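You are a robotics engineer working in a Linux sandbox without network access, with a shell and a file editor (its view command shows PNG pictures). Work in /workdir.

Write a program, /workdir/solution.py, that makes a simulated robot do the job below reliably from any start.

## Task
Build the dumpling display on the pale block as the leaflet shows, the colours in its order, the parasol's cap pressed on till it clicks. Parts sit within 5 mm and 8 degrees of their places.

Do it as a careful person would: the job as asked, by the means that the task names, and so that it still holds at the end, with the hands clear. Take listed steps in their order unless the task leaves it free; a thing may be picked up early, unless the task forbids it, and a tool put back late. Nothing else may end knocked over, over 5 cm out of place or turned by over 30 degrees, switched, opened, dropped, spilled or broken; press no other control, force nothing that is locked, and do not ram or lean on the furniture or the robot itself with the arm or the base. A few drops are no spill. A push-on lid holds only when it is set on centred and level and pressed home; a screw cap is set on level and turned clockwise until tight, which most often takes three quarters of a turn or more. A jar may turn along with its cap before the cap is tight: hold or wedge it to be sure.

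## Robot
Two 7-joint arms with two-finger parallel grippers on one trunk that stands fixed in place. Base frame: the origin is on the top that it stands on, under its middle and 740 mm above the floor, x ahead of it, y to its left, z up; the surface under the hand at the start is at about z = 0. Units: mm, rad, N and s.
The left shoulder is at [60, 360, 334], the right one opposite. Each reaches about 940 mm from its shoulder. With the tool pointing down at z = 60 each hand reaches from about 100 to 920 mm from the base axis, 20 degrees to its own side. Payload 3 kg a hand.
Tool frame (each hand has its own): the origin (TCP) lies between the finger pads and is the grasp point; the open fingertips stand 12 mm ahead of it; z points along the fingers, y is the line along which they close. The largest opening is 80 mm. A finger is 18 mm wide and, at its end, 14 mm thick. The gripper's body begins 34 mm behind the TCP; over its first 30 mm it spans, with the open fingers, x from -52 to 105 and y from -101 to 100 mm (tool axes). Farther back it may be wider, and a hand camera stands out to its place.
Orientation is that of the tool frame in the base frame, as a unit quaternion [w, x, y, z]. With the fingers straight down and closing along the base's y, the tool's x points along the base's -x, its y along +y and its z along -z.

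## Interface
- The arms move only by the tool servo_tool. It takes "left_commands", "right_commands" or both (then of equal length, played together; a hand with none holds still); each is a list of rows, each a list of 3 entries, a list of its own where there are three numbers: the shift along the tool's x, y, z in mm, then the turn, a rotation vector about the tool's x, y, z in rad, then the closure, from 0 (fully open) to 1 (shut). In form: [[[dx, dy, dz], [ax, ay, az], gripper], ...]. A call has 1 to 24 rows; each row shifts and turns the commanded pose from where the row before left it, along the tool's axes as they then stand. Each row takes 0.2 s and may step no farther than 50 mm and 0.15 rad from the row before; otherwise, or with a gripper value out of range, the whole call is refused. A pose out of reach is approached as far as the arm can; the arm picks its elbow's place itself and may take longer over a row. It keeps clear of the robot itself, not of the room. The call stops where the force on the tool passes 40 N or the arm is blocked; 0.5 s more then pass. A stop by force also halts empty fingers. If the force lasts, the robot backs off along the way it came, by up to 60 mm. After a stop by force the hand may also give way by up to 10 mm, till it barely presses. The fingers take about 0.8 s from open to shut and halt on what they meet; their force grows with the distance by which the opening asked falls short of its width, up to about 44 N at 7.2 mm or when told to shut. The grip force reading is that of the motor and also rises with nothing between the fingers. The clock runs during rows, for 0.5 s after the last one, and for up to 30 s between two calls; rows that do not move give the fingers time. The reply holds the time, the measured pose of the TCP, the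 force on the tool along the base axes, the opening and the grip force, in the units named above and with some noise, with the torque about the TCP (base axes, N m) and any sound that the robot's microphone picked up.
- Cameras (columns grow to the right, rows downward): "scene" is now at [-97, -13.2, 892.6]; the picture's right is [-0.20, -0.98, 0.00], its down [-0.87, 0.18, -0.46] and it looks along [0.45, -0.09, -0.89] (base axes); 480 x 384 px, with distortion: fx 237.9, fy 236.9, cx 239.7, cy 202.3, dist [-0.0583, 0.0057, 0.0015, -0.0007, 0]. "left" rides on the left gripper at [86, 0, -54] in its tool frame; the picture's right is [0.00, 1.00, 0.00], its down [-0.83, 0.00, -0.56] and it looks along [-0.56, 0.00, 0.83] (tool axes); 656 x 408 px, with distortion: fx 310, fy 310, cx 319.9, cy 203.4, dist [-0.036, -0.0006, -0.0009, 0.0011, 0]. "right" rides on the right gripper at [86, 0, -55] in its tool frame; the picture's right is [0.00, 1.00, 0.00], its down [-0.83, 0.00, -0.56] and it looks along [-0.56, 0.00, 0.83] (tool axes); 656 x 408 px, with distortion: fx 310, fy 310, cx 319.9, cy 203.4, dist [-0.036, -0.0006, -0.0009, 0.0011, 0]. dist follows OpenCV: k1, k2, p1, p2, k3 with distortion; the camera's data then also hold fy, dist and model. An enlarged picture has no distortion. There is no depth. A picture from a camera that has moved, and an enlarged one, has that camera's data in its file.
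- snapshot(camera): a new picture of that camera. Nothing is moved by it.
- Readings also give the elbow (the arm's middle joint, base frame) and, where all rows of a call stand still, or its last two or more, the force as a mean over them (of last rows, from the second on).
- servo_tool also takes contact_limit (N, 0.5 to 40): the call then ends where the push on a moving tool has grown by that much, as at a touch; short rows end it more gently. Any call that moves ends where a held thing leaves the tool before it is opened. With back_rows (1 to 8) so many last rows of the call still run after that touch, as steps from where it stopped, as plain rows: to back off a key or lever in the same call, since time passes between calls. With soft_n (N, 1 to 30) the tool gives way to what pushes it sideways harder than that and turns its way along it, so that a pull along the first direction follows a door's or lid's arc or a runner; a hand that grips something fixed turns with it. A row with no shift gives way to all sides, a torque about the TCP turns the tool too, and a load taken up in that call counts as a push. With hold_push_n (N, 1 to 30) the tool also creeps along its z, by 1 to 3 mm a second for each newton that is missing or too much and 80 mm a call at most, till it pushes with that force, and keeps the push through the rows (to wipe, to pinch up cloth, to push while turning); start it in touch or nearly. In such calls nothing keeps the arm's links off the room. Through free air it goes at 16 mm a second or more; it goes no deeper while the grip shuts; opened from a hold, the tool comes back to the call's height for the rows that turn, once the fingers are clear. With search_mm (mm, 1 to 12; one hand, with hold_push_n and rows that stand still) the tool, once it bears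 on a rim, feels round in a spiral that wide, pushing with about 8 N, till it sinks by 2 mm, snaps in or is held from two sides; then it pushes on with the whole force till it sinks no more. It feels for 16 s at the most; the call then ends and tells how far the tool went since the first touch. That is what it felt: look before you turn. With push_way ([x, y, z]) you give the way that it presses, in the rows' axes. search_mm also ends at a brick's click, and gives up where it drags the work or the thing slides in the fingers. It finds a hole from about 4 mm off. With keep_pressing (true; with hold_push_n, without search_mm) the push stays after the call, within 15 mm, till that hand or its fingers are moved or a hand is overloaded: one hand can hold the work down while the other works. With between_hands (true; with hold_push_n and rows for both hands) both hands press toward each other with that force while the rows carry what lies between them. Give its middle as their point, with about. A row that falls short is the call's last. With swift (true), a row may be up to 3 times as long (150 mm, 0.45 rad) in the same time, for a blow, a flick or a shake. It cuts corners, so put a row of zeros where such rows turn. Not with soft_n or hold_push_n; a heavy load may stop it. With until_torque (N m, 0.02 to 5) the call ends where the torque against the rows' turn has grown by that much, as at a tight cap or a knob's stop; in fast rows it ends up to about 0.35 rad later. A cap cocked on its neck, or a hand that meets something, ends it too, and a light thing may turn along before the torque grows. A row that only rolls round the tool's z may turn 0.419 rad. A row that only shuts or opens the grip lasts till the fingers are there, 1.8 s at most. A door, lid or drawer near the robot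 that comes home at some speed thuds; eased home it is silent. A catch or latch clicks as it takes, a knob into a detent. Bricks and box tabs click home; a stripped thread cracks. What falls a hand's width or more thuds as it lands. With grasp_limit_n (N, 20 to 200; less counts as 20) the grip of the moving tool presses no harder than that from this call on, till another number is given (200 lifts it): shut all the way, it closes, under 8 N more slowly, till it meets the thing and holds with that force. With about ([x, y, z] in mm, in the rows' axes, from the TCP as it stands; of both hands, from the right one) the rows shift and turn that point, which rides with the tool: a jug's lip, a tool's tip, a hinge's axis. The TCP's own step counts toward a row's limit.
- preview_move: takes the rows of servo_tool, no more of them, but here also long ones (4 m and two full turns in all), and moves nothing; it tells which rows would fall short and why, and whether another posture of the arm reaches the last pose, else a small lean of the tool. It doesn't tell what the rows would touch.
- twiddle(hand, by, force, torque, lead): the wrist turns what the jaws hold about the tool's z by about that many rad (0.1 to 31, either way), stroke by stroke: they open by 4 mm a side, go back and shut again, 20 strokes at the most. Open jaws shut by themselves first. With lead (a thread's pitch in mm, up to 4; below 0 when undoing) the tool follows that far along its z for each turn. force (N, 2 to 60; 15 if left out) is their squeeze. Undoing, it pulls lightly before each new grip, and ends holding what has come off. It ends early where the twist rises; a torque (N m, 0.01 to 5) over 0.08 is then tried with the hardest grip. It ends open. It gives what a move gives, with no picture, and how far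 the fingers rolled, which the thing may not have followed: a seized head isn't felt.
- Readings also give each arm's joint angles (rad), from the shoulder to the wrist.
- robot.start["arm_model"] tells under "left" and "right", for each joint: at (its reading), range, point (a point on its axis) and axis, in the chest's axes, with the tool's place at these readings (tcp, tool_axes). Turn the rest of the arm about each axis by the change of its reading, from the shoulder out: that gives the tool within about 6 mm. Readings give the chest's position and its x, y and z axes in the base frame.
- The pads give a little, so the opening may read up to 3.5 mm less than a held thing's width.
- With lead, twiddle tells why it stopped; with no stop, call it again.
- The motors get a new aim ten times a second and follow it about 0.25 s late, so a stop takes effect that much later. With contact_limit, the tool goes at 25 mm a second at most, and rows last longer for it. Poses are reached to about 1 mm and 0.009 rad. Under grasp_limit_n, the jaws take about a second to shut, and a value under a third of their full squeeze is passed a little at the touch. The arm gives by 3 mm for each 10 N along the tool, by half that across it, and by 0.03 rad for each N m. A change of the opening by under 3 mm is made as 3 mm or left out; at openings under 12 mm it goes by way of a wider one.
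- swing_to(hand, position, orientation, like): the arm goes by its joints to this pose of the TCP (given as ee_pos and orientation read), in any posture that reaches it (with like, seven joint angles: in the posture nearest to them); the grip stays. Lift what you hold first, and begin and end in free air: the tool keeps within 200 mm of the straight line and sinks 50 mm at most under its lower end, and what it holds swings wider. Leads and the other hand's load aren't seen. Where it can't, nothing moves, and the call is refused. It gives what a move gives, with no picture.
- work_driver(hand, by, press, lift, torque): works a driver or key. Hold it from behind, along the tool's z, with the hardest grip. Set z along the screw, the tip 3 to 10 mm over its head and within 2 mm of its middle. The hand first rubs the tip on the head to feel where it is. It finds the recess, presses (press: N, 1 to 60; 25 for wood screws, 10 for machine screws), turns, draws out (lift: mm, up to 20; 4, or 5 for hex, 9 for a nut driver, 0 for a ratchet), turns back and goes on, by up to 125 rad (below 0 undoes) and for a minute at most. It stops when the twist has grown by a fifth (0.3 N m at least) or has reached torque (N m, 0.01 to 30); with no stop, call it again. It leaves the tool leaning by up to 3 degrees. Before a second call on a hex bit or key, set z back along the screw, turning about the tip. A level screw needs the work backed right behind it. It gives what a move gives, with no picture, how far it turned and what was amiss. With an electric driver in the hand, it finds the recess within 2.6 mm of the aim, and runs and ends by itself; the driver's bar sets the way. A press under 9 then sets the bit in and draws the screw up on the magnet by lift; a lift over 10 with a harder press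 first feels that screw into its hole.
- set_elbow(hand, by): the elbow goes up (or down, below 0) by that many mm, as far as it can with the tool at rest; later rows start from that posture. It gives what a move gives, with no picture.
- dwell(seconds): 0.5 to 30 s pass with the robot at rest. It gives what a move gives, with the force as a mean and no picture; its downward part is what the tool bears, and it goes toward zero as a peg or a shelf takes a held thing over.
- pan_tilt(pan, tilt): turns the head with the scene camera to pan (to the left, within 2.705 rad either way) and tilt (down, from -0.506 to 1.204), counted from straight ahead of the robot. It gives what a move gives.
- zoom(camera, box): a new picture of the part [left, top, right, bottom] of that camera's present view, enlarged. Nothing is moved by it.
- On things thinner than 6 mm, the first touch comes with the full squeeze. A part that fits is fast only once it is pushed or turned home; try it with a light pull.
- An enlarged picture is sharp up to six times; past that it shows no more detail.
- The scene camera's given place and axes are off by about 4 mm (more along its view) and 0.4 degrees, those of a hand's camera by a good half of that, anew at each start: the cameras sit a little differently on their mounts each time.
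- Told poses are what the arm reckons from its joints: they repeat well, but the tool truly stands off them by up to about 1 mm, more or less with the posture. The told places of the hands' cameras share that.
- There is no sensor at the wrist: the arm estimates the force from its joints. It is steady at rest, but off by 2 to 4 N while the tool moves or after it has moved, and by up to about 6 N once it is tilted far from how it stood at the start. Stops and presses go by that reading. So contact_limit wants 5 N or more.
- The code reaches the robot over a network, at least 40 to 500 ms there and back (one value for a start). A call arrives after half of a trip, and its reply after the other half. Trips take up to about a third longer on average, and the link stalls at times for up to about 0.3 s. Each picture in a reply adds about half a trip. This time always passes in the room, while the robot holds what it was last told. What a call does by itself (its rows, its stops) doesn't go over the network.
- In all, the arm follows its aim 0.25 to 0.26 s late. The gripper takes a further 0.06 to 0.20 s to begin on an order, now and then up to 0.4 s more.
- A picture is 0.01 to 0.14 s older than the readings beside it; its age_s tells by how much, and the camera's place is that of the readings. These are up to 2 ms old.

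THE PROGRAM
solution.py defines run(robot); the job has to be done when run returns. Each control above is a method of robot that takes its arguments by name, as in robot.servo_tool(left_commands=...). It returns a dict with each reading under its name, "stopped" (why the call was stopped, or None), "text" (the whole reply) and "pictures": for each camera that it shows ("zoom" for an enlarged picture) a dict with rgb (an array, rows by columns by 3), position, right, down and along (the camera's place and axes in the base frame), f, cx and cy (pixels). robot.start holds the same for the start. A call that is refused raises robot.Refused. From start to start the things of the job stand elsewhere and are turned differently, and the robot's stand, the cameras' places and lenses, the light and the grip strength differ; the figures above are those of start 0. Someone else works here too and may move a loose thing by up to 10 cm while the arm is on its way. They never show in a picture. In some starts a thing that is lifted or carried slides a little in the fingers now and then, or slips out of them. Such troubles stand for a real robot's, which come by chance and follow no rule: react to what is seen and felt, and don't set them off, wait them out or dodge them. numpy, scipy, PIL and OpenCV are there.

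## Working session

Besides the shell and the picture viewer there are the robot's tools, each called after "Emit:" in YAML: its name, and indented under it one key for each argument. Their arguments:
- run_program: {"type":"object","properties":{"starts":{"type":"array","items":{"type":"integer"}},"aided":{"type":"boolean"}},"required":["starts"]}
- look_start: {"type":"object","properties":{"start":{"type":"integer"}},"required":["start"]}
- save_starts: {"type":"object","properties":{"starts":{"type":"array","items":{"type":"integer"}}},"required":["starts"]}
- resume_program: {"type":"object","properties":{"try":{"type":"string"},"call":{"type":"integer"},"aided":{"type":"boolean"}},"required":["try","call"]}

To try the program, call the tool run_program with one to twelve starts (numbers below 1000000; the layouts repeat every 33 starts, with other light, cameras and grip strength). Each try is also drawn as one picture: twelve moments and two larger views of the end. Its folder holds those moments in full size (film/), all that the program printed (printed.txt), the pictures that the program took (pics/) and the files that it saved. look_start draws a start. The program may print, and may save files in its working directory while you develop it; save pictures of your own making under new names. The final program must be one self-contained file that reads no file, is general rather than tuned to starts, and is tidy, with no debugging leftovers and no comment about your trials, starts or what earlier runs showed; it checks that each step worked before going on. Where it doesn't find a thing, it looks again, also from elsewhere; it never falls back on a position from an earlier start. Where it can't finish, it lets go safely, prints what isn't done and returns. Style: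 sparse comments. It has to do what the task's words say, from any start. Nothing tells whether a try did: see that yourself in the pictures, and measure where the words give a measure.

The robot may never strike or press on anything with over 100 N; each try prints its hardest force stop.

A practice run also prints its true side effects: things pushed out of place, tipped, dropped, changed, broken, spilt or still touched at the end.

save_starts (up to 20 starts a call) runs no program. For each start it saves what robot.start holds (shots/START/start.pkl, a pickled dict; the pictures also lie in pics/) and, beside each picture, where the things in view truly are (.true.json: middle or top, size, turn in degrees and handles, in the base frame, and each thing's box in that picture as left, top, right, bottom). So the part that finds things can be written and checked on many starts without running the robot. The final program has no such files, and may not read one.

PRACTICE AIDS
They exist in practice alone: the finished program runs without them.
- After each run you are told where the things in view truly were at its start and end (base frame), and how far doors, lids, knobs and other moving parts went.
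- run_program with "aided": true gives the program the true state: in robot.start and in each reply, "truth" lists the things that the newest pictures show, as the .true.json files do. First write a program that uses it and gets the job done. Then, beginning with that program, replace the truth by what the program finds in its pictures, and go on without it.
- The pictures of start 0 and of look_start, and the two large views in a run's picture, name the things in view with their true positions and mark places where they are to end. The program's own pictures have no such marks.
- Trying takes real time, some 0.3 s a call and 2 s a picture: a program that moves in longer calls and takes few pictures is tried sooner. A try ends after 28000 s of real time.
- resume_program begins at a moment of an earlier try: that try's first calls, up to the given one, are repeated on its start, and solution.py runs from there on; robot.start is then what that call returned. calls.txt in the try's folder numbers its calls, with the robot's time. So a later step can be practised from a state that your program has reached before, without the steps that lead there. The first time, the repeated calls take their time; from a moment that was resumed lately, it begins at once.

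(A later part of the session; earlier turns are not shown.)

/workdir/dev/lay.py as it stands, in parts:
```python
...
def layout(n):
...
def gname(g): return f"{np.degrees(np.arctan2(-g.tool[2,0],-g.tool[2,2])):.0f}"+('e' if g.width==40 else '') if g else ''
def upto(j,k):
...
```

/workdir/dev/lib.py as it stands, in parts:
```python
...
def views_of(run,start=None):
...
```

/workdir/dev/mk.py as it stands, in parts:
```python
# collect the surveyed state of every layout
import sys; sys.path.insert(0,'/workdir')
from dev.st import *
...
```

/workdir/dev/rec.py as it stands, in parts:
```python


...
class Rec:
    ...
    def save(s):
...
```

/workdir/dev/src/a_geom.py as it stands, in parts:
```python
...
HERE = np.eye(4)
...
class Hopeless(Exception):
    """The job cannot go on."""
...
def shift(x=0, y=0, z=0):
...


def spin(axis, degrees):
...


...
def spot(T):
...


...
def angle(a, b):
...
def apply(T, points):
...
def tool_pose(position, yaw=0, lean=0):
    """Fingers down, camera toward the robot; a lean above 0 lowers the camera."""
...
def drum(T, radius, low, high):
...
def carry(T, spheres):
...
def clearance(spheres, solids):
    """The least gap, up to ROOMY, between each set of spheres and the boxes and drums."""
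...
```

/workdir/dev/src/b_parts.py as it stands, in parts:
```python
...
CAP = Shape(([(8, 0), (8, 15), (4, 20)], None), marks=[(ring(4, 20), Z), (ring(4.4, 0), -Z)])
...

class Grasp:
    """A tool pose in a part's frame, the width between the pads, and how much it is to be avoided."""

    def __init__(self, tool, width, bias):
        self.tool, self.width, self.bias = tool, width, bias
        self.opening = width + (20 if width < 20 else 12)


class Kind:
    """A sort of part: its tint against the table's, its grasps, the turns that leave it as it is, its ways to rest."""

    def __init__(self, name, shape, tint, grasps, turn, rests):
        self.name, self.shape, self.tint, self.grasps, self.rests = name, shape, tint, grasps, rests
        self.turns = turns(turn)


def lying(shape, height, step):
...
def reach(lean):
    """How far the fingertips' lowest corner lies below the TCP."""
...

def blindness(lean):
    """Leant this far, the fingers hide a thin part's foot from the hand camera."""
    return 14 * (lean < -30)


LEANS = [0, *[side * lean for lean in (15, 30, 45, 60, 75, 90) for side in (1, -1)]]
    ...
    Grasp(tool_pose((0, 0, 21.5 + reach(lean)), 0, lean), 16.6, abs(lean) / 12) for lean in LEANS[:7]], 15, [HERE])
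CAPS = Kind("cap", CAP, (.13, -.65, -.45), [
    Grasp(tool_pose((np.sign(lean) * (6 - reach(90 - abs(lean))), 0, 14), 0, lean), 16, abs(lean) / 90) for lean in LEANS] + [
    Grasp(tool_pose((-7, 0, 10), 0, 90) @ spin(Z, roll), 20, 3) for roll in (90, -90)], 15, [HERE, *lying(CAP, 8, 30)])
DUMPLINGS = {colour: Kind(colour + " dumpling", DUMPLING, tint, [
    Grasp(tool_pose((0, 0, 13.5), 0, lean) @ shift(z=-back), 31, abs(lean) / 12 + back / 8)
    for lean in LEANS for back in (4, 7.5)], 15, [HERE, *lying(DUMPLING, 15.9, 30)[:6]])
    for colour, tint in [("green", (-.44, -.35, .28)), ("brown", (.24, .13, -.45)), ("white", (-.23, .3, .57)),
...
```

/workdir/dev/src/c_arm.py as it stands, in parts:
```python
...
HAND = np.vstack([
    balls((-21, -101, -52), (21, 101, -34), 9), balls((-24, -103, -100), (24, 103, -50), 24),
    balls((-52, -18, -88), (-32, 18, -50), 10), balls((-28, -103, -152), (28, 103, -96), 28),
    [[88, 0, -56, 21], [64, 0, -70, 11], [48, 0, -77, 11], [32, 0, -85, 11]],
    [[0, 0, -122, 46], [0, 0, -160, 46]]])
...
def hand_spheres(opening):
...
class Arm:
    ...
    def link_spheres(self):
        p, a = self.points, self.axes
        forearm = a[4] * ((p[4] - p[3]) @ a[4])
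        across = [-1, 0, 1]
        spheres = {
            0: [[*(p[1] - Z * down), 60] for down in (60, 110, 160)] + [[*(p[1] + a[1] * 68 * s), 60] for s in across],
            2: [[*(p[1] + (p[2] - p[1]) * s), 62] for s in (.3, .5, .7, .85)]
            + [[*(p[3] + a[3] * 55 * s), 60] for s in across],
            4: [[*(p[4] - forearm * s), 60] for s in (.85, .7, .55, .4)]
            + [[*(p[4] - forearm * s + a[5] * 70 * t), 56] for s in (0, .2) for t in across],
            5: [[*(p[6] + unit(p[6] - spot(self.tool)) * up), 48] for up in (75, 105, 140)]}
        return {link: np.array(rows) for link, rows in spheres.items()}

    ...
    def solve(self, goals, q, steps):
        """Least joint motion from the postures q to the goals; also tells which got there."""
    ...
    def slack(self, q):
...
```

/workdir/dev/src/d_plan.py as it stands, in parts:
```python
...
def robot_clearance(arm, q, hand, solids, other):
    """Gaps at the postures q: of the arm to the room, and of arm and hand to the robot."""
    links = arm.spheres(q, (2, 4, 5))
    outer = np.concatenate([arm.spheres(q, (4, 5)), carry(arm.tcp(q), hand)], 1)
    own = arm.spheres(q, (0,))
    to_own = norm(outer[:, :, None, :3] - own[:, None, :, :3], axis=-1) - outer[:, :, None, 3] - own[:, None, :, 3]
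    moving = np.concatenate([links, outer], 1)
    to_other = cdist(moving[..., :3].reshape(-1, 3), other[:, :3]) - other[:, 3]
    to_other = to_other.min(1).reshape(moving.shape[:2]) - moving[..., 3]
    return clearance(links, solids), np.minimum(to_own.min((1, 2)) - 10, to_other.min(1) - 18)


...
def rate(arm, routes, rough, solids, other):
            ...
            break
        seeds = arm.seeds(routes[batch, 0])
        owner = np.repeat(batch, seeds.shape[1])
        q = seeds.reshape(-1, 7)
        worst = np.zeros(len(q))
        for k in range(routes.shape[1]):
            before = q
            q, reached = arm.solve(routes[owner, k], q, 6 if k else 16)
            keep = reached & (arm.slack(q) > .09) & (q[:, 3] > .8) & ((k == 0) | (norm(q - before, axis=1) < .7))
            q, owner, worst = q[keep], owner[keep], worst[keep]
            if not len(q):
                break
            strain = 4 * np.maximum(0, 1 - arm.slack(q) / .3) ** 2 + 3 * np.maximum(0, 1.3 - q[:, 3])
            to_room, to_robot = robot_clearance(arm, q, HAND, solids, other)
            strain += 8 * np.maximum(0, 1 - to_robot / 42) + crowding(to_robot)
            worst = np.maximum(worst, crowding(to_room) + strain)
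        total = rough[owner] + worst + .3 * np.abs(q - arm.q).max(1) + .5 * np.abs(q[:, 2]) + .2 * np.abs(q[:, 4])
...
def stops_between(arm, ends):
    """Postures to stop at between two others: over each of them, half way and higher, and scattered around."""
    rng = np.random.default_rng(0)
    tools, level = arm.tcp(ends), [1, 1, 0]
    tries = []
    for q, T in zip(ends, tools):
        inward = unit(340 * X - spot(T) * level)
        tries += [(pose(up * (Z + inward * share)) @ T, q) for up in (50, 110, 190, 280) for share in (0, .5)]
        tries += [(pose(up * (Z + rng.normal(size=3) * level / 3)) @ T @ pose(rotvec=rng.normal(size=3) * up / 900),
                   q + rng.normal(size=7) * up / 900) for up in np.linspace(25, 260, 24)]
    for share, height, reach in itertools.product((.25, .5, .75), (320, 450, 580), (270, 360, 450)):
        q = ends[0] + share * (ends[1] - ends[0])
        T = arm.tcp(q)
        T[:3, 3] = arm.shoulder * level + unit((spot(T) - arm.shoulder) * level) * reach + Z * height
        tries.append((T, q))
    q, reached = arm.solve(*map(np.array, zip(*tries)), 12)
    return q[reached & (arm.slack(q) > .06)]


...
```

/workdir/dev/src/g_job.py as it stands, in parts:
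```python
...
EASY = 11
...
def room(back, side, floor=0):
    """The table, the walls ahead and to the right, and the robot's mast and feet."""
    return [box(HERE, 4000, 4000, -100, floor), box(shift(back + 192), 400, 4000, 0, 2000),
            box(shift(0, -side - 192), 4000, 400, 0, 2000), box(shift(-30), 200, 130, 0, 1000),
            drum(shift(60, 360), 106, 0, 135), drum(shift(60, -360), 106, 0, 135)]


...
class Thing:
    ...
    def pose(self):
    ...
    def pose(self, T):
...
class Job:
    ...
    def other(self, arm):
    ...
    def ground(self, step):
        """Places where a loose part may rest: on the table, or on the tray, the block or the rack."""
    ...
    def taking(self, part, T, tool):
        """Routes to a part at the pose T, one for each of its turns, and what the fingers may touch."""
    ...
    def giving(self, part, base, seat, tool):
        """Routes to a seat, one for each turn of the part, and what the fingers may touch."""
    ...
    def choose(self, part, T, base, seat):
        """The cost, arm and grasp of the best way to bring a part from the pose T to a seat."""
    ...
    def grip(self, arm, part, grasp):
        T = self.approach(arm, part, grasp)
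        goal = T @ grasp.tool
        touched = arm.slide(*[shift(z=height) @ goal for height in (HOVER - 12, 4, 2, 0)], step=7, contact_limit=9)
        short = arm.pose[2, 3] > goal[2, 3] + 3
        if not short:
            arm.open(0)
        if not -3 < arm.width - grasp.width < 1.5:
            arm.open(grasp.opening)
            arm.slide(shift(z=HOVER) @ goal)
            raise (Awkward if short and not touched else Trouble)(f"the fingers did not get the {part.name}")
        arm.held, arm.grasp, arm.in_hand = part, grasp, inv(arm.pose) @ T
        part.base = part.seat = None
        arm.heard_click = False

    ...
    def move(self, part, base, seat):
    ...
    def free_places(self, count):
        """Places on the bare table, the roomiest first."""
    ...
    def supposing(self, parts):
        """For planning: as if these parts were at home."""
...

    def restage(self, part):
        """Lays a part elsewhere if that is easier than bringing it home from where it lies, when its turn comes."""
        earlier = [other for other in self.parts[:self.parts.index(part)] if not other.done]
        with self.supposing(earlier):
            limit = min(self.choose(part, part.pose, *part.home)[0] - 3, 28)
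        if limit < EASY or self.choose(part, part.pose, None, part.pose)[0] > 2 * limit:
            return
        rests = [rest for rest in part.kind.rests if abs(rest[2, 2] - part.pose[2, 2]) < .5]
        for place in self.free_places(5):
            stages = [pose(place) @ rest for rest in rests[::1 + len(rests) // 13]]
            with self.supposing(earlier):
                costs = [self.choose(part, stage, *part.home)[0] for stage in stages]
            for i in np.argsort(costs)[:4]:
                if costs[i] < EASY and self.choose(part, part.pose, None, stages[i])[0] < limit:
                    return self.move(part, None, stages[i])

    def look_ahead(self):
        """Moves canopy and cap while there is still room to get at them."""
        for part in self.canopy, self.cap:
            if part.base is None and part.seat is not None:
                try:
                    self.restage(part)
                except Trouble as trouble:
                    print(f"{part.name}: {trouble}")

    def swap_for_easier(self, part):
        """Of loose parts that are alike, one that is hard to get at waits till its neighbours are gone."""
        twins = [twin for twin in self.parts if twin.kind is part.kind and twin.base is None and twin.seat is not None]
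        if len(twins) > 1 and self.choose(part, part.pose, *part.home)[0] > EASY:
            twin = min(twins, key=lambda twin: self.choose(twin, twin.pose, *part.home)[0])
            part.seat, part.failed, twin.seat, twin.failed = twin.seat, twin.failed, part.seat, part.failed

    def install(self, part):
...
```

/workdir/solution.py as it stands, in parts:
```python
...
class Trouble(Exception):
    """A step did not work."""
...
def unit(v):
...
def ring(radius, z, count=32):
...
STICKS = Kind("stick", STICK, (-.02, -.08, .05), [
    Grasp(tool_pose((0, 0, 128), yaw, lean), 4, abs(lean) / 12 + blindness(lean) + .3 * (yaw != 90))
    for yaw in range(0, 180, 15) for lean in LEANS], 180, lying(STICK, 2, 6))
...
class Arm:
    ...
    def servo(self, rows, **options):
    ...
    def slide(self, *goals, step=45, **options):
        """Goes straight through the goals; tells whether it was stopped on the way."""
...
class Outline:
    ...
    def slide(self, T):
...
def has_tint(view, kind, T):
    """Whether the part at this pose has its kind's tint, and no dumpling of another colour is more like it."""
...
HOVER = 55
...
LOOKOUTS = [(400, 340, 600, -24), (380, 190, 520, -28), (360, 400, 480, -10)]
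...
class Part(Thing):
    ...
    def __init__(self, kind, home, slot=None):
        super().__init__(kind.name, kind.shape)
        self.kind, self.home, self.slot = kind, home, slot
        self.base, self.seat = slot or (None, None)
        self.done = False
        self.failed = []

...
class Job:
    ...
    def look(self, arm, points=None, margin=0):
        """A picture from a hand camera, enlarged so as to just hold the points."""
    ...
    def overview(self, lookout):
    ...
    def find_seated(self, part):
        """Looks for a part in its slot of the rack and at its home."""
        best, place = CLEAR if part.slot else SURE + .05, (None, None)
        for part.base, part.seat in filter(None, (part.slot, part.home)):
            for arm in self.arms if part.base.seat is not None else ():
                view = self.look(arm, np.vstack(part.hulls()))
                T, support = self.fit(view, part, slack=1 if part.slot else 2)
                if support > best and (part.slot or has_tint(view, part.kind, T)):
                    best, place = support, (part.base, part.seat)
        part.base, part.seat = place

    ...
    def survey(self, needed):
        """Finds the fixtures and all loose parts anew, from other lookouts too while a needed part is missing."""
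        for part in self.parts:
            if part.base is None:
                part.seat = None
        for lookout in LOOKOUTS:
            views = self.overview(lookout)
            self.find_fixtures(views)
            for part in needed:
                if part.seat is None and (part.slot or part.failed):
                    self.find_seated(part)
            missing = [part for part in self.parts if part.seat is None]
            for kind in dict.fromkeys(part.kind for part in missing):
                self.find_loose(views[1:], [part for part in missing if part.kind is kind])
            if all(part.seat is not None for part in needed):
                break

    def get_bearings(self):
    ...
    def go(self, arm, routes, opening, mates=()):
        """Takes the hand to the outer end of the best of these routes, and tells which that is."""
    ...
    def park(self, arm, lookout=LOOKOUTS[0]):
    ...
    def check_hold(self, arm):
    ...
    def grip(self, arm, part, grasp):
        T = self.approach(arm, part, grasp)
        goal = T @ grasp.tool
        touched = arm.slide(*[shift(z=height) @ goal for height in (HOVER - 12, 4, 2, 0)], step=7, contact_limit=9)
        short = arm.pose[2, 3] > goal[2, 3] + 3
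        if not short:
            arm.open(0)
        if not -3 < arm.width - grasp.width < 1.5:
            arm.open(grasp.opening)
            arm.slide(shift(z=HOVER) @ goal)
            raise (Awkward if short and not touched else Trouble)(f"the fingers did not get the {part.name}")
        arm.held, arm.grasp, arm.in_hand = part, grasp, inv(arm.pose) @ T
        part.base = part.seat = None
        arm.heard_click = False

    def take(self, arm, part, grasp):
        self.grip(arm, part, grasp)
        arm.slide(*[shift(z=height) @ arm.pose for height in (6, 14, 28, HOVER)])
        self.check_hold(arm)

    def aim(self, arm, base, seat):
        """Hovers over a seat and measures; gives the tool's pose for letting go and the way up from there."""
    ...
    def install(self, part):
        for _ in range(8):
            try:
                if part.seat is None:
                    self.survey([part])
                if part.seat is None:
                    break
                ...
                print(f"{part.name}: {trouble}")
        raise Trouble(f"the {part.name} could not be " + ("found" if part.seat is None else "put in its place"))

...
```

```bash
cd /workdir && cp -r dev/src dev/src_0027 && python3 - <<'E'
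from dev.ed import *
rep(G,"drum(shift(60, 360), 106, 0, 135), drum(shift(60, -360), 106, 0, 135)]","drum(shift(60, 360), 78, 0, 140), drum(shift(60, -360), 78, 0, 140)]")
rep(C,"0: [[*(p[1] - Z * down), 60] for down in (60, 110, 160)] + [[*(p[1] + a[1] * 68 * s), 60] for s in across],",
"""0: [[*(p[1] - Z * down), radius] for down, radius in ((60, 60), (110, 60), (160, 60), (214, 76), (260, 76))]
            + [[*(p[1] + a[1] * 68 * s), 60] for s in across],""")
rep(D,"to_other.min(1) - 18)","to_other.min(1) - 27)")
sub(B,"class Grasp:","class Kind:",'''class Grasp:
    """A tool pose in a part's frame, the width between the pads, and how much it is to be avoided.

    The fingers sink below that pose if they have to reach right down to the ground.
    """

    def __init__(self, tool, width, bias, sink=0):
        self.tool, self.width, self.bias, self.sink = tool, width, bias, sink
        self.opening = width + (20 if width < 10 else 12)


''')
rep(B,"def blindness(lean):",'''def pinches(rest, along, yaws, width, sink, bias):
    """Fingertip grasps on a part that lies on the ground, this far along it."""
    point = apply(rest, Z * along) * [1, 1, 0]
    return [Grasp(inv(rest) @ pose(point) @ spin(Z, yaw) @ tool_pose((-7 * np.sin(np.radians(lean)), 0, reach(lean) + 2), 0, lean),
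                  width, bias + abs(lean) / 20, sink) for yaw in yaws for lean in (15, 0, -15, -30, -45, -56)]


def blindness(lean):''')
sub(B,"CAPS = Kind","DUMPLINGS = ",'''CAPS = Kind("cap", CAP, (.13, -.65, -.45), [
    Grasp(tool_pose((np.sign(lean) * (6 - reach(90 - abs(lean))), 0, 14), 0, lean), 16, abs(lean) / 90) for lean in LEANS]
    + pinches(lying(CAP, 8, 360)[0], 10, (90, 270), 16, 0, 4) + pinches(lying(CAP, 8, 360)[0], 10, (0, 180), 20, 0, 3),
    15, [HERE, *lying(CAP, 8, 30)])
''')
rep(B,"for lean in LEANS for back in (4, 7.5)], 15,","""for lean in LEANS for back in (4, 7.5)] + [
    Grasp(tool_pose((0, 0, 13.5), yaw, lean) @ shift(z=-7.5), 31, 12)
    for yaw in (0, 5, 10) for lean in (22, 30, -37, -45, -52)], 15,""")
rep(G,"goal = T @ grasp.tool\n","goal = shift(z=-grasp.sink) @ T @ grasp.tool\n")
rep(G,"short = arm.pose[2, 3] > goal[2, 3] + 3","short = norm(spot(arm.pose) - spot(goal)) > 3.5")
sub(G,"    def restage(self, part):","    def swap_for_easier",'''    def restage(self, part, dearest):
        """Lays a part elsewhere if that is easier than bringing it home from where it lies, when its turn comes."""
        earlier = [other for other in self.parts[:self.parts.index(part)] if not other.done]
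        with self.supposing(earlier):
            limit = min(self.choose(part, part.pose, *part.home)[0] - 3, dearest)
        if limit < EASY or self.choose(part, part.pose, None, part.pose)[0] > 2 * limit:
            return
        rests = [rest for rest in part.kind.rests if abs(rest[2, 2] - part.pose[2, 2]) < .5]
        for place in self.free_places(5):
            stages = [pose(place) @ rest for rest in rests[::1 + len(rests) // 13]]
            with self.supposing(earlier):
                costs = [self.choose(part, stage, *part.home)[0] for stage in stages]
            for i in np.argsort(costs)[:4]:
                if costs[i] < EASY and self.choose(part, part.pose, None, stages[i])[0] < limit:
                    return self.move(part, None, stages[i])

    def look_ahead(self):
        """Moves canopy and cap while there is still room to get at them."""
        for part in self.canopy, self.cap:
            if part.base is None and part.seat is not None:
                try:
                    self.restage(part, 28)
                except Trouble as trouble:
                    print(f"{part.name}: {trouble}")

''')
rep(G,"                    self.restage(part)\n","                    self.restage(part, 99)\n")
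E
cat > dev/all.py <<'E'
import sys; sys.path.insert(0,'/workdir')
from dev.lay import *
def fake_move(j,p,base,seat):
    c,a,g=j.choose(p,p.pose,base,seat); k=j.parts.index(p)
    if c>9 or k>17 or not base: j.out+=f"{k}{'>' if not base else ''}{a.side[0].upper() if a else '-'}{gname(g)}:{c:.0f} "
    if not a: raise Hopeless('x')
    p.base,p.seat=base,seat
Job.move=fake_move
for st in map(int,sys.argv[1:]):
    j=layout(st); t0=time.time(); j.out=f'{st}: '
    try:
        for _, parts in itertools.groupby(j.parts, lambda part: part.shape):
            j.look_ahead()
            for p in parts: j.install(p)
    except Hopeless: pass
    print(j.out,round(time.time()-t0),'s',flush=True)
E
cat > dev/all.sh <<'E'
export OMP_NUM_THREADS=1 OPENBLAS_NUM_THREADS=1; cd /workdir
echo ${@:-$(seq 0 32)} | tr ' ' '\n' | xargs -P2 -I{} sh -c 'python3 - {} < dev/all.py' | sort -n
E
chmod +x dev/all.sh; dev/all.sh 16 18 22 25 26 11
```

```text
11: 1L30:10 2L30:12 3L30:26 5R15:9 14L-60:16 15R15:12 16R45:17 18R-30:4 19L-90:14  152 s
16: 18R-45:6 19-:inf  95 s
18: 19>L-74:25 18R-45:4 19R60:4  89 s
22: 7R22:33 14L-30:9 18R-45:5 19L-75:9  109 s
25: 19>R-85:26 18R-45:6 19R60:4  87 s
26: 19>R-85:20 5R15:10 18R-30:5 19L60:4  245 s
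```

```bash
cd /workdir && cat > dev/why.py <<'E'
import sys; sys.path.insert(0,'/workdir')
from dev.lay import *
def why(j,p,arm,top=6,leg='take',grasps=None):
    solids=j.solids([p]); own=[(p.pose@piece,half) for piece,half in p.shape.solids] if leg=='take' else []; out=[]
    for n,g in enumerate(grasps or p.kind.grasps):
        routes,mates=j.taking(p,p.pose,g.tool) if leg=='take' else j.giving(p,*p.home,g.tool)
        body,fingers=np.split(hand_spheres(g.opening),[len(HAND)])
        gb=clearance(carry(routes,body),solids+own).min(1); gf=clearance(carry(routes,fingers),solids).min(1)
        best=[]
        for i in np.flatnonzero((gb>-8)&(gf>-4)):
            seeds=arm.seeds(routes[[i],0])[0]
            q,re=arm.solve(np.repeat(routes[[i],0],len(seeds),0),seeds,25); q=q[re]
            if not len(q): continue
            q2,re=arm.solve(np.repeat(routes[[i],-1],len(q),0),q,15)
            tr,tb=np.minimum(robot_clearance(arm,q,HAND,solids,j.other(arm).parked),robot_clearance(arm,q2,HAND,solids,j.other(arm).parked))
            for k in np.flatnonzero(re):
                sl=min(arm.slack(q[k]),arm.slack(q2[k]))
                best.append((min(gb[i],2.5*gf[i],tr[k],tb[k],(sl-.09)*100),gb[i],gf[i],tr[k],tb[k],sl,n,i,q[k],routes[i,0]))
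        if best: out.append(max(best,key=lambda x:x[0]))
    for b in sorted(out,key=lambda x:-x[0])[:top]: print(arm.side,'min,body,fing,room,robot,slack,grasp,turn',np.round(b[:8],2),b[8].round(1),'tilt',round(angle(b[9][:3,2],-Z)),spot(b[9]).round())
E
cat > /tmp/w.py <<'E'
from dev.why import *
j=layout(16); why(j,j.cap,j.arms[1])
j=layout(18); why(j,j.cap,j.arms[1],4); why(j,j.cap,j.arms[0],3)
j=layout(11); upto(j,3); p=j.parts[3]
for a in j.arms: why(j,p,a,2,grasps=p.kind.grasps[::3]); why(j,p,a,2,'give',p.kind.grasps[::3])
print(six(j.block.pose),six(j.rack.pose))
E
python3 - < /tmp/w.py
```

```text
right min,body,fing,room,robot,slack,grasp,turn [-0.58  4.9   1.97  4.64  2.22  0.08 24.    0.  ] [-1.5  0.5  0.6  2.9 -0.8  1.   0.4] tilt 56 [ 126. -450.   16.]
right min,body,fing,room,robot,slack,grasp,turn [-0.58 -0.58  1.93 30.    6.78  0.11  3.   18.  ] [-0.7  0.4  0.1  2.8 -0.4  0.9  0.1] tilt 60 [ 124. -449.   16.]
right min,body,fing,room,robot,slack,grasp,turn [-8.01  4.9   1.97 -8.01  1.52  0.02 36.    0.  ] [-2.3  0.5  0.6  2.9 -0.   0.7  0.3] tilt 56 [ 119. -453.   16.]
right min,body,fing,room,robot,slack,grasp,turn [-15.79  -5.38  -2.87 -15.79   5.74   0.06  32.     4.  ] [-2.3  0.6  0.5  2.9 -0.1  0.8  0.3] tilt 60 [ 119. -452.   11.]
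right min,body,fing,room,robot,slack,grasp,turn [-17.38  -4.06  -1.55 -17.38   6.76   0.06  33.     3.  ] [-2.3  0.6  0.5  2.9 -0.1  0.8  0.3] tilt 60 [ 118. -454.   12.]
right min,body,fing,room,robot,slack,grasp,turn [-17.56  -1.11   1.4  -17.56   6.8    0.06  35.     1.  ] [-2.3  0.5  0.5  2.9 -0.1  0.8  0.3] tilt 60 [ 118. -454.   15.]
right min,body,fing,room,robot,slack,grasp,turn [-6.82  0.88  1.97 -6.82 18.92  0.08 36.    0.  ] [ 0.4  0.4 -0.1  2.9 -0.4  0.9  0. ] tilt 56 [ 188. -367.   16.]
right min,body,fing,room,robot,slack,grasp,turn [-7.1  -4.06 -1.55 -7.1  23.93  0.12 33.    3.  ] [ 1.1  0.5 -0.5  2.8  0.   0.8 -0.3] tilt 60 [ 188. -367.   12.]
right min,body,fing,room,robot,slack,grasp,turn [-7.1  -2.39  1.97 -7.1  19.32  0.11 18.    0.  ] [-0.6  0.4  0.1  2.9  0.3  0.9 -0. ] tilt 56 [ 188. -376.   16.]
right min,body,fing,room,robot,slack,grasp,turn [-7.15 -4.58 -2.07 -7.15 24.32  0.12 31.    5.  ] [ 1.1  0.6 -0.5  2.8  0.   0.8 -0.3] tilt 60 [ 189. -366.   12.]
left min,body,fing,room,robot,slack,grasp,turn [ 2.4  11.19  2.02  2.4   5.55  0.33 35.    0.  ] [0.7 1.2 0.7 1.6 0.3 0.3 1.5] tilt 45 [ 187. -368.   17.]
left min,body,fing,room,robot,slack,grasp,turn [ 1.55 10.65  0.85  1.55  5.95  0.33 34.    1.  ] [0.7 1.2 0.7 1.6 0.3 0.3 1.5] tilt 45 [ 187. -368.   16.]
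left min,body,fing,room,robot,slack,grasp,turn [ 1.21 10.2   2.45 14.99  1.21  0.34 36.   23.  ] [0.8 1.1 0.7 1.6 0.3 0.3 1.6] tilt 41 [ 186. -369.   17.]
left min,body,fing,room,robot,slack,grasp,turn [ 5.27  5.27 30.   30.    6.08  0.62 40.    1.  ] [ 0.9  1.   0.6  1.4 -0.1  0.6 -1. ] tilt 29 [ 235. -411.  138.]
left min,body,fing,room,robot,slack,grasp,turn [ 2.36  2.36 30.   30.    5.19  0.55 35.    1.  ] [ 0.8  1.2  0.9  1.1 -0.6  1.1 -1. ] tilt 14 [ 235. -411.  138.]
left min,body,fing,room,robot,slack,grasp,turn [30.   30.   30.   30.   37.18  0.88  9.    1.  ] [ 0.3  0.5  1.   2.2 -0.4  1.  -2.6] tilt 15 [ 209. -123.  138.]
left min,body,fing,room,robot,slack,grasp,turn [30.   30.   30.   30.   35.56  1.08 10.    0.  ] [ 1.   0.5  0.3  2.  -0.   1.3  0.2] tilt 30 [ 209. -123.  138.]
right min,body,fing,room,robot,slack,grasp,turn [ 5.4   5.4  23.49  5.72 88.58  0.26 11.    1.  ] [-0.6  0.  -0.   2.8  0.3  1.4 -3. ] tilt 59 [ 235. -411.  138.]
right min,body,fing,room,robot,slack,grasp,turn [-1.64 15.33 29.51 17.86 50.08  0.07  6.    1.  ] [-1.3 -0.3  0.7  3.   0.6  1.3 -3.1] tilt 45 [ 235. -411.  138.]
right min,body,fing,room,robot,slack,grasp,turn [ 25.85  30.    26.21  30.   112.93   0.35  24.     1.  ] [-0.1  0.1  0.7  2.7  0.7  1.3 -2.8] tilt 60 [ 209. -123.  138.]
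right min,body,fing,room,robot,slack,grasp,turn [ 17.22  17.22  19.76  30.   131.45   0.32  28.     0.  ] [ 0.7 -0.   0.   2.7  0.5  1.2  0.3] tilt 45 [ 209. -123.  138.]
[209.5  -46.05   0.19  -0.    -0.   -90.33] [ 260.31 -338.29    0.      0.      0.    -83.74]
```

```bash
cd /workdir && python3 - <<'E'
from dev.ed import *
rep(D,"(arm.slack(q) > .09)","(arm.slack(q) > .06)")
sub(G,"    def restage(self, part, dearest):","        rests = [rest",'''    def restage(self, part):
        """Lays a part elsewhere if that is easier than bringing it home from where it lies, when its turn comes."""
        earlier = [other for other in self.parts[:self.parts.index(part)] if not other.done]
        with self.supposing(earlier):
            limit = self.choose(part, part.pose, *part.home)[0] - 3
            if earlier and limit > EASY:
                limit = min(limit, self.choose(part, part.pose, None, part.pose)[0] / 2, 28)
        if limit < EASY or self.choose(part, part.pose, None, part.pose)[0] >= 2 * limit:
            return
''')
rep(G,"self.restage(part, 28)","self.restage(part)")
rep(G,"self.restage(part, 99)","self.restage(part)")
E
dev/all.sh 16 18 25 26
```

```text
16: 18R-45:6 19R34:30  306 s
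18: 18R-30:5 19>L-74:24 19R60:4  88 s
25: 18R-45:6 19>R-85:18 19R60:4  114 s
26: 5R15:10 18R-30:5 19>R-85:20 19R45:4  135 s
```

```bash
cd /workdir && python3 - <<'E'
from dev.ed import *
rep(G,"        self.done = False\n","        self.offered = self.done = False\n")
rep(G,'''        """Looks for a part in its slot of the rack and at its home."""''','''        """Looks for a part in its slot of the rack and, if it has been brought there, at its home."""''')
rep(G,"filter(None, (part.slot, part.home))","filter(None, (part.slot, part.offered and part.home))")
rep(G,"if support > best and (part.slot or has_tint(view, part.kind, T)):","if support > best and (part.kind is STICKS or has_tint(view, part.kind, T)):")
rep(G,"if part.seat is None and (part.slot or part.failed):","if part.seat is None:")
rep(G,"""            arm.slide(shift(z=HOVER) @ goal)
""","""            arm.slide(shift(z=HOVER) @ goal)
            part.offered = False
""")
rep(G,"""            self.check_hold(arm)
            seated = not""","""            self.check_hold(arm)
            part.offered |= base is part.home[0]
            seated = not""")
rep(G,"""                if part.seat is None:
                    break
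""","""                if part.seat is None:
                    raise Hopeless(f"the {part.name} is not to be found")
""")
rep(G,'''raise Trouble(f"the {part.name} could not be " + ("found" if part.seat is None else "put in its place"))''','''raise Hopeless(f"the {part.name} could not be put in its place")''')
E
cat > /tmp/drop_tail.py <<'E'

import pickle, os
def run(robot):
    r=Rec(robot); j=Job(r); j.get_bearings(); rng=np.random.default_rng(int(abs(r.start['left_ee_pos'][0])*10)); print(os.getcwd())
    def drop(p):
        _,arm,g=j.choose(p,p.pose,*p.home); j.park(j.other(arm)); a=spot(p.pose); j.take(arm,p,g)
        b=spot(p.place); s=rng.uniform(.25,.9); d=(b-a)*[1,1,0]
        routes,mates=j.giving(p,*p.home,inv(arm.in_hand)); top=routes[0,-1,2,3]; h=arm.pose[2,3]+(top-arm.pose[2,3])*s
        for extra in (0,40,80,120):
            try:
                j.go(arm,(pose(d*s+Z*(h-arm.pose[2,3]+extra))@arm.pose)[None,None],g.opening); break
            except Trouble: pass
        step=arm.pose[:3,:3].T@(unit(d)*12+Z*4); arm.closure=1-(g.width+6)/80
        print(p.name,'dropped from',spot(arm.pose).round())
        arm.servo([(step,np.zeros(3),arm.closure)]*3); arm.held=None
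    for p in j.parts[:2]: j.install(p)
    for p in j.parts[2:4]+j.parts[4:12]+j.parts[16:]:
        try: drop(p)
        except Trouble as e: print(p.name,e)
        except Exception as e: print(p.name,repr(e))
        if p in j.parts[2:4]+[j.pole]: p.base,p.seat=p.home
        else: p.base=p.seat=None
    seen={}
    j.overview(LOOKOUTS[0])
    for n,k,x,_ in r.log[-4:]:
        for t in x.get('truth',[]): seen[t['name'],round(t['centre'][0]),round(t['centre'][1])]=t
    for t in seen.values():
        c=np.array(t['centre']); arm=min(j.arms,key=lambda a:norm(spot(a.pose)-c))
        if 'dump' in t['name'] or 'cap' in t['name']: j.look(arm,c+ring(20,0))
        print(len(r.log),{k:v for k,v in t.items() if k in('name','centre','size','tilt','tilt_deg')})
    print(t)
    r.save()
E
cat dev/src/[a-z]_*.py dev/rec.py /tmp/drop_tail.py > solution.py; python3 -m py_compile solution.py
```

```text
(no output)
```

Emit:
run_program:
  starts: [12,20,28]
  aided: true

```text
start 12: the program ran to its end; ended at 376 s after 224 calls; force stops 0; side effects: none; picture: runs/031_start12/film.png
truly, at the start (base frame, mm): bamboo stick middle [357.0, -285.0, 85.0], turned -81.0 degrees; bamboo stick middle [364.0, -329.0, 85.0], turned -81.0 degrees; bamboo stick middle [371.0, -374.0, 85.0], turned -81.0 degrees; bamboo stick middle [378.0, -418.0, 85.0], turned -81.0 degrees; green dumpling middle [382.0, 281.0, 18.0], turned -84.0 degrees; white dumpling middle [499.0, 356.0, 18.0], turned -84.0 degrees; pink dumpling middle [307.0, 398.0, 18.0], turned -84.0 degrees; brown dumpling middle [444.0, 287.0, 18.0], turned -84.0 degrees; yellow dumpling middle [369.0, 404.0, 18.0], turned -84.0 degrees; green dumpling middle [431.0, 411.0, 18.0],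 turned -84.0 degrees; green dumpling middle [314.0, 336.0, 18.0], turned -84.0 degrees; white dumpling middle [437.0, 349.0, 18.0], turned -84.0 degrees; pink dumpling middle [506.0, 294.0, 18.0], turned -84.0 degrees; brown dumpling middle [321.0, 274.0, 18.0], turned -84.0 degrees; yellow dumpling middle [492.0, 417.0, 18.0], turned -84.0 degrees; green dumpling middle [376.0, 342.0, 18.0], turned -84.0 degrees
truly, at the end (base frame, mm): bamboo stick middle [362.0, 98.0, 85.0], turned -90.0 degrees; bamboo stick middle [362.0, 40.0, 85.0], turned -90.0 degrees; bamboo stick middle [284.0, -243.0, 2.0], turned -80.0 degrees; bamboo stick middle [288.0, -224.0, 6.0], turned 115.0 degrees; green dumpling middle [382.0, 281.0, 18.0], turned -84.0 degrees; white dumpling middle [379.0, 139.0, 46.0], turned -85.0 degrees; pink dumpling middle [307.0, 398.0, 18.0], turned -84.0 degrees; brown dumpling middle [572.0, 201.0, 16.0], turned -77.0 degrees; yellow dumpling middle [354.0, 62.0, 46.0], turned -59.0 degrees; green dumpling middle [293.0, 192.0, 16.0], turned -20.0 degrees; green dumpling middle [328.0, 80.0, 46.0], turned 165.0 degrees; white dumpling middle [379.0, 99.0, 46.0], turned -95.0 degrees; pink dumpling middle [506.0, 294.0, 18.0], turned -84.0 degrees; brown dumpling middle [352.0, 20.0, 46.0], turned -80.0 degrees; yellow dumpling middle [432.0, 121.0, 16.0], turned 154.0 degrees; green dumpling middle [376.0, 342.0, 18.0], turned -84.0 degrees
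/workdir/runs/031_start12
stick dropped from [ 363. -234.  190.]
stick dropped from [ 361. -183.  188.]
green dumpling dropped from [389. 219. 157.]
brown dumpling dropped from [410. 189. 127.]
green dumpling dropped from [356.  50. 182.]
brown dumpling dropped from [352.  26. 210.]
white dumpling dropped from [378. 125. 189.]
yellow dumpling dropped from [362.  78. 194.]
white dumpling dropped from [389. 111. 199.]
yellow dumpling dropped from [416. 120. 156.]
sign dropped from [371.  66. 136.]
pole dropped from [ 415. -300.  231.]
canopy dropped from [ 196. -192.  145.]
cap dropped from [ 390. -165.  230.]
212 {'name': 'bamboo stick', 'centre': [362.0, 98.0, 85.0], 'size': [11.0, 4.0, 150.0], 'tilt': 2}
212 {'name': 'bamboo stick', 'centre': [362.0, 40.0, 85.0], 'size': [11.0, 4.0, 150.0], 'tilt': 3}
212 {'name': 'bamboo stick', 'centre': [284.0, -243.0, 2.0], 'size': [11.0, 4.0, 150.0], 'tilt': 90}
212 {'name': 'bamboo stick', 'centre': [288.0, -224.0, 6.0], 'size': [11.0, 4.0, 150.0], 'tilt': 90}
213 {'name': 'green dumpling', 'centre': [382.0, 281.0, 18.0], 'size': [32.0, 32.0, 27.0], 'tilt': 0}
214 {'name': 'white dumpling', 'centre': [379.0, 139.0, 46.0], 'size': [32.0, 32.0, 27.0], 'tilt': 0}
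215 {'name': 'pink dumpling', 'centre': [307.0, 398.0, 18.0], 'size': [32.0, 32.0, 27.0], 'tilt': 0}
216 {'name': 'brown dumpling', 'centre': [572.0, 201.0, 16.0], 'size': [32.0, 32.0, 27.0], 'tilt': 41}
217 {'name': 'yellow dumpling', 'centre': [354.0, 62.0, 46.0], 'size': [32.0, 32.0, 27.0], 'tilt': 0}
218 {'name': 'green dumpling', 'centre': [293.0, 192.0, 16.0], 'size': [32.0, 32.0, 27.0], 'tilt': 41}
219 {'name': 'green dumpling', 'centre': [328.0, 80.0, 46.0], 'size': [32.0, 32.0, 27.0], 'tilt': 180}
220 {'name': 'white dumpling', 'centre': [379.0, 99.0, 46.0], 'size': [32.0, 32.0, 27.0], 'tilt': 0}
221 {'name': 'pink dumpling', 'centre': [506.0, 294.0, 18.0], 'size': [32.0, 32.0, 27.0], 'tilt': 0}
222 {'name': 'brown dumpling', 'centre': [352.0, 20.0, 46.0], 'size': [32.0, 32.0, 27.0], 'tilt': 0}
223 {'name': 'yellow dumpling', 'centre': [432.0, 121.0, 16.0], 'size': [32.0, 32.0, 27.0], 'tilt': 41}
224 {'name': 'green dumpling', 'centre': [376.0, 342.0, 18.0], 'size': [32.0, 32.0, 27.0], 'tilt': 0}
{'name': 'green dumpling', 'centre': [376.0, 342.0, 18.0], 'size': [32.0, 32.0, 27.0], 'yaw': -84.0, 'tilt': 0, 'foot_top_z': [4.0, 31.0]}
calls 224 real 503 in calls 440

start 20: the program ran to its end; ended at 334 s after 223 calls; force stops 0; side effects: none; picture: runs/031_start20/film.png
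truly, at the start (base frame, mm): bamboo stick middle [440.0, -265.0, 85.0], turned -117.0 degrees; bamboo stick middle [420.0, -306.0, 85.0], turned -117.0 degrees; bamboo stick middle [400.0, -346.0, 85.0], turned -117.0 degrees; bamboo stick middle [380.0, -386.0, 85.0], turned -117.0 degrees; green dumpling middle [304.0, 276.0, 18.0], turned -80.0 degrees; white dumpling middle [415.0, 359.0, 18.0], turned -80.0 degrees; pink dumpling middle [221.0, 387.0, 18.0], turned -80.0 degrees; brown dumpling middle [365.0, 287.0, 18.0], turned -80.0 degrees; yellow dumpling middle [282.0, 398.0, 18.0], turned -80.0 degrees; green dumpling middle [343.0, 409.0, 18.0], turned -80.0 degrees; green dumpling middle [232.0, 326.0, 18.0], turned -80.0 degrees; white dumpling middle [354.0, 348.0, 18.0], turned -80.0 degrees; pink dumpling middle [426.0, 298.0, 18.0], turned -80.0 degrees; brown dumpling middle [243.0, 265.0, 18.0], turned -80.0 degrees; yellow dumpling middle [404.0, 420.0, 18.0], turned -80.0 degrees; green dumpling middle [293.0, 337.0, 18.0], turned -80.0 degrees
truly, at the end (base frame, mm): bamboo stick middle [360.0, 93.0, 85.0], turned -90.0 degrees; bamboo stick middle [363.0, 38.0, 85.0], turned -90.0 degrees; bamboo stick middle [292.0, -47.0, 34.0], turned 57.0 degrees; bamboo stick middle [259.0, -82.0, 2.0], turned -143.0 degrees; green dumpling middle [304.0, 276.0, 18.0], turned -80.0 degrees; white dumpling middle [417.0, 242.0, 14.0], turned -127.0 degrees; pink dumpling middle [221.0, 387.0, 18.0], turned -80.0 degrees; brown dumpling middle [362.0, 139.0, 46.0], turned -79.0 degrees; yellow dumpling middle [324.0, 201.0, 15.0], turned 133.0 degrees; green dumpling middle [356.0, 204.0, 16.0], turned 149.0 degrees; green dumpling middle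 [289.0, 218.0, 15.0], turned -16.0 degrees; white dumpling middle [429.0, 208.0, 14.0], turned 37.0 degrees; pink dumpling middle [426.0, 298.0, 18.0], turned -80.0 degrees; brown dumpling middle [93.0, -265.0, 16.0], turned 93.0 degrees; yellow dumpling middle [390.0, 274.0, 18.0], turned -79.0 degrees; green dumpling middle [234.0, 306.0, 18.0], turned -83.0 degrees
/workdir/runs/031_start20
stick dropped from [363. -72. 187.]
stick dropped from [ 358. -107.  187.]
green dumpling dropped from [359. 177. 171.]
brown dumpling dropped from [363. 144. 152.]
green dumpling dropped from [267. 236. 113.]
brown dumpling dropped from [282. 156. 120.]
white dumpling dropped from [391. 243. 131.]
yellow dumpling dropped from [332. 181. 155.]
white dumpling dropped from [358. 234. 120.]
yellow dumpling dropped from [394. 278. 116.]
sign dropped from [ 438. -152.  181.]
pole dropped from [ 391. -194.  227.]
canopy dropped from [ 262. -201.  146.]
cap the fingers did not get the cap
211 {'name': 'bamboo stick', 'centre': [360.0, 93.0, 85.0], 'size': [11.0, 4.0, 150.0], 'tilt': 0}
211 {'name': 'bamboo stick', 'centre': [363.0, 38.0, 85.0], 'size': [11.0, 4.0, 150.0], 'tilt': 2}
211 {'name': 'bamboo stick', 'centre': [292.0, -47.0, 34.0], 'size': [11.0, 4.0, 150.0], 'tilt': 90}
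211 {'name': 'bamboo stick', 'centre': [259.0, -82.0, 2.0], 'size': [11.0, 4.0, 150.0], 'tilt': 90}
212 {'name': 'green dumpling', 'centre': [304.0, 276.0, 18.0], 'size': [32.0, 32.0, 27.0], 'tilt': 0}
213 {'name': 'white dumpling', 'centre': [417.0, 242.0, 14.0], 'size': [32.0, 32.0, 27.0], 'tilt': 0}
214 {'name': 'pink dumpling', 'centre': [221.0, 387.0, 18.0], 'size': [32.0, 32.0, 27.0], 'tilt': 0}
215 {'name': 'brown dumpling', 'centre': [362.0, 139.0, 46.0], 'size': [32.0, 32.0, 27.0], 'tilt': 0}
216 {'name': 'yellow dumpling', 'centre': [324.0, 201.0, 15.0], 'size': [32.0, 32.0, 27.0], 'tilt': 61}
217 {'name': 'green dumpling', 'centre': [356.0, 204.0, 16.0], 'size': [32.0, 32.0, 27.0], 'tilt': 100}
218 {'name': 'green dumpling', 'centre': [289.0, 218.0, 15.0], 'size': [32.0, 32.0, 27.0], 'tilt': 119}
219 {'name': 'white dumpling', 'centre': [429.0, 208.0, 14.0], 'size': [32.0, 32.0, 27.0], 'tilt': 180}
220 {'name': 'pink dumpling', 'centre': [426.0, 298.0, 18.0], 'size': [32.0, 32.0, 27.0], 'tilt': 0}
221 {'name': 'brown dumpling', 'centre': [93.0, -265.0, 16.0], 'size': [32.0, 32.0, 27.0], 'tilt': 80}
222 {'name': 'yellow dumpling', 'centre': [390.0, 274.0, 18.0], 'size': [32.0, 32.0, 27.0], 'tilt': 0}
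223 {'name': 'green dumpling', 'centre': [234.0, 306.0, 18.0], 'size': [32.0, 32.0, 27.0], 'tilt': 0}
{'name': 'green dumpling', 'centre': [234.0, 306.0, 18.0], 'size': [32.0, 32.0, 27.0], 'yaw': -83.0, 'tilt': 0, 'foot_top_z': [4.0, 31.0]}
calls 223 real 453 in calls 391

start 28: the program ran to its end; ended at 327 s after 216 calls; force stops 0; side effects: none; picture: runs/031_start28/film.png
truly, at the start (base frame, mm): bamboo stick middle [339.0, -304.0, 85.0], turned -55.0 degrees; bamboo stick middle [365.0, -341.0, 85.0], turned -55.0 degrees; bamboo stick middle [390.0, -378.0, 85.0], turned -55.0 degrees; bamboo stick middle [416.0, -415.0, 85.0], turned -55.0 degrees; green dumpling middle [308.0, 258.0, 18.0], turned -78.0 degrees; white dumpling middle [416.0, 345.0, 18.0], turned -78.0 degrees; pink dumpling middle [222.0, 367.0, 18.0], turned -78.0 degrees; brown dumpling middle [369.0, 272.0, 18.0], turned -78.0 degrees; yellow dumpling middle [282.0, 380.0, 18.0], turned -78.0 degrees; green dumpling middle [343.0, 393.0, 18.0], turned -78.0 degrees; green dumpling middle [235.0, 306.0, 18.0], turned -78.0 degrees; white dumpling middle [356.0, 332.0, 18.0], turned -78.0 degrees; pink dumpling middle [429.0, 285.0, 18.0], turned -78.0 degrees; brown dumpling middle [248.0, 245.0, 18.0], turned -78.0 degrees; yellow dumpling middle [403.0, 406.0, 18.0], turned -78.0 degrees; green dumpling middle [295.0, 319.0, 18.0], turned -78.0 degrees
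truly, at the end (base frame, mm): bamboo stick middle [360.0, 93.0, 85.0], turned -90.0 degrees; bamboo stick middle [363.0, 38.0, 85.0], turned -90.0 degrees; bamboo stick middle [307.0, -240.0, 2.0], turned -50.0 degrees; bamboo stick middle [316.0, -274.0, 2.0], turned -56.0 degrees; green dumpling middle [346.0, 57.0, 46.0], turned -78.0 degrees; white dumpling middle [381.0, 289.0, 18.0], turned 100.0 degrees; pink dumpling middle [222.0, 367.0, 18.0], turned -78.0 degrees; brown dumpling middle [397.0, 162.0, 48.0], turned -72.0 degrees; yellow dumpling middle [340.0, 117.0, 46.0], turned -78.0 degrees; green dumpling middle [343.0, 393.0, 18.0], turned -78.0 degrees; green dumpling middle [235.0, 306.0, 18.0], turned -78.0 degrees; white dumpling middle [408.0, 273.0, 19.0], turned -154.0 degrees; pink dumpling middle [436.0, 290.0, 18.0], turned -81.0 degrees; brown dumpling middle [331.0, 6.0, 46.0], turned -79.0 degrees; yellow dumpling middle [385.0, 204.0, 14.0], turned -78.0 degrees; green dumpling middle [163.0, -17.0, 16.0], turned -116.0 degrees
/workdir/runs/031_start28
stick dropped from [ 371. -188.  190.]
stick dropped from [ 384. -239.  189.]
green dumpling dropped from [339. 170. 162.]
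brown dumpling dropped from [364. 107. 209.]
green dumpling dropped from [345.  65. 208.]
brown dumpling dropped from [330.  14. 172.]
white dumpling dropped from [394. 241. 129.]
yellow dumpling dropped from [343. 120. 175.]
white dumpling dropped from [358. 195. 130.]
yellow dumpling dropped from [387. 209. 132.]
sign dropped from [380. -79. 141.]
pole dropped from [ 386. -170.  227.]
canopy dropped from [ 293. -160.  174.]
cap ValueError('None is not in list')
204 {'name': 'bamboo stick', 'centre': [360.0, 93.0, 85.0], 'size': [11.0, 4.0, 150.0], 'tilt': 0}
204 {'name': 'bamboo stick', 'centre': [363.0, 38.0, 85.0], 'size': [11.0, 4.0, 150.0], 'tilt': 2}
204 {'name': 'bamboo stick', 'centre': [307.0, -240.0, 2.0], 'size': [11.0, 4.0, 150.0], 'tilt': 90}
204 {'name': 'bamboo stick', 'centre': [316.0, -274.0, 2.0], 'size': [11.0, 4.0, 150.0], 'tilt': 90}
205 {'name': 'green dumpling', 'centre': [346.0, 57.0, 46.0], 'size': [32.0, 32.0, 27.0], 'tilt': 0}
206 {'name': 'white dumpling', 'centre': [381.0, 289.0, 18.0], 'size': [32.0, 32.0, 27.0], 'tilt': 180}
207 {'name': 'pink dumpling', 'centre': [222.0, 367.0, 18.0], 'size': [32.0, 32.0, 27.0], 'tilt': 0}
208 {'name': 'brown dumpling', 'centre': [397.0, 162.0, 48.0], 'size': [32.0, 32.0, 27.0], 'tilt': 41}
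209 {'name': 'yellow dumpling', 'centre': [340.0, 117.0, 46.0], 'size': [32.0, 32.0, 27.0], 'tilt': 0}
210 {'name': 'green dumpling', 'centre': [343.0, 393.0, 18.0], 'size': [32.0, 32.0, 27.0], 'tilt': 0}
211 {'name': 'green dumpling', 'centre': [235.0, 306.0, 18.0], 'size': [32.0, 32.0, 27.0], 'tilt': 0}
212 {'name': 'white dumpling', 'centre': [408.0, 273.0, 19.0], 'size': [32.0, 32.0, 27.0], 'tilt': 42}
213 {'name': 'pink dumpling', 'centre': [436.0, 290.0, 18.0], 'size': [32.0, 32.0, 27.0], 'tilt': 0}
214 {'name': 'brown dumpling', 'centre': [331.0, 6.0, 46.0], 'size': [32.0, 32.0, 27.0], 'tilt': 0}
215 {'name': 'yellow dumpling', 'centre': [385.0, 204.0, 14.0], 'size': [32.0, 32.0, 27.0], 'tilt': 0}
216 {'name': 'green dumpling', 'centre': [163.0, -17.0, 16.0], 'size': [32.0, 32.0, 27.0], 'tilt': 80}
{'name': 'green dumpling', 'centre': [163.0, -17.0, 16.0], 'size': [32.0, 32.0, 27.0], 'yaw': -116.0, 'tilt': 80, 'foot_top_z': [-5.0, 36.0]}
calls 216 real 458 in calls 397
```

```bash
cd /workdir && python3 - <<'E'
import sys; sys.path.insert(0,'/workdir')
from dev.fits import *
ims=[];big=[]
for st,cs in((12,(216,218,223,219)),(20,(216,217,218,221)),(28,(208,212,216,209))):
    get,V,arms,log=views_of(31,st)
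    ims+=[cv2.resize(get(c).rgb[:,124:532,::-1],(218,218)) for c in cs]
    k=[c for c in V if log[c-1][0]=='snapshot'][-2:]
    big+=[get(c).rgb[:,:,::-1] for c in k]
top=np.vstack([np.hstack(ims[:6]),np.hstack(ims[6:])]); top=np.pad(top,((0,0),(0,4),(0,0)))
cv2.imwrite('/tmp/o.png',np.vstack([top]+[np.hstack(big[i:i+2]) for i in (0,2,4)]))
E
```

```text
(no output)
```

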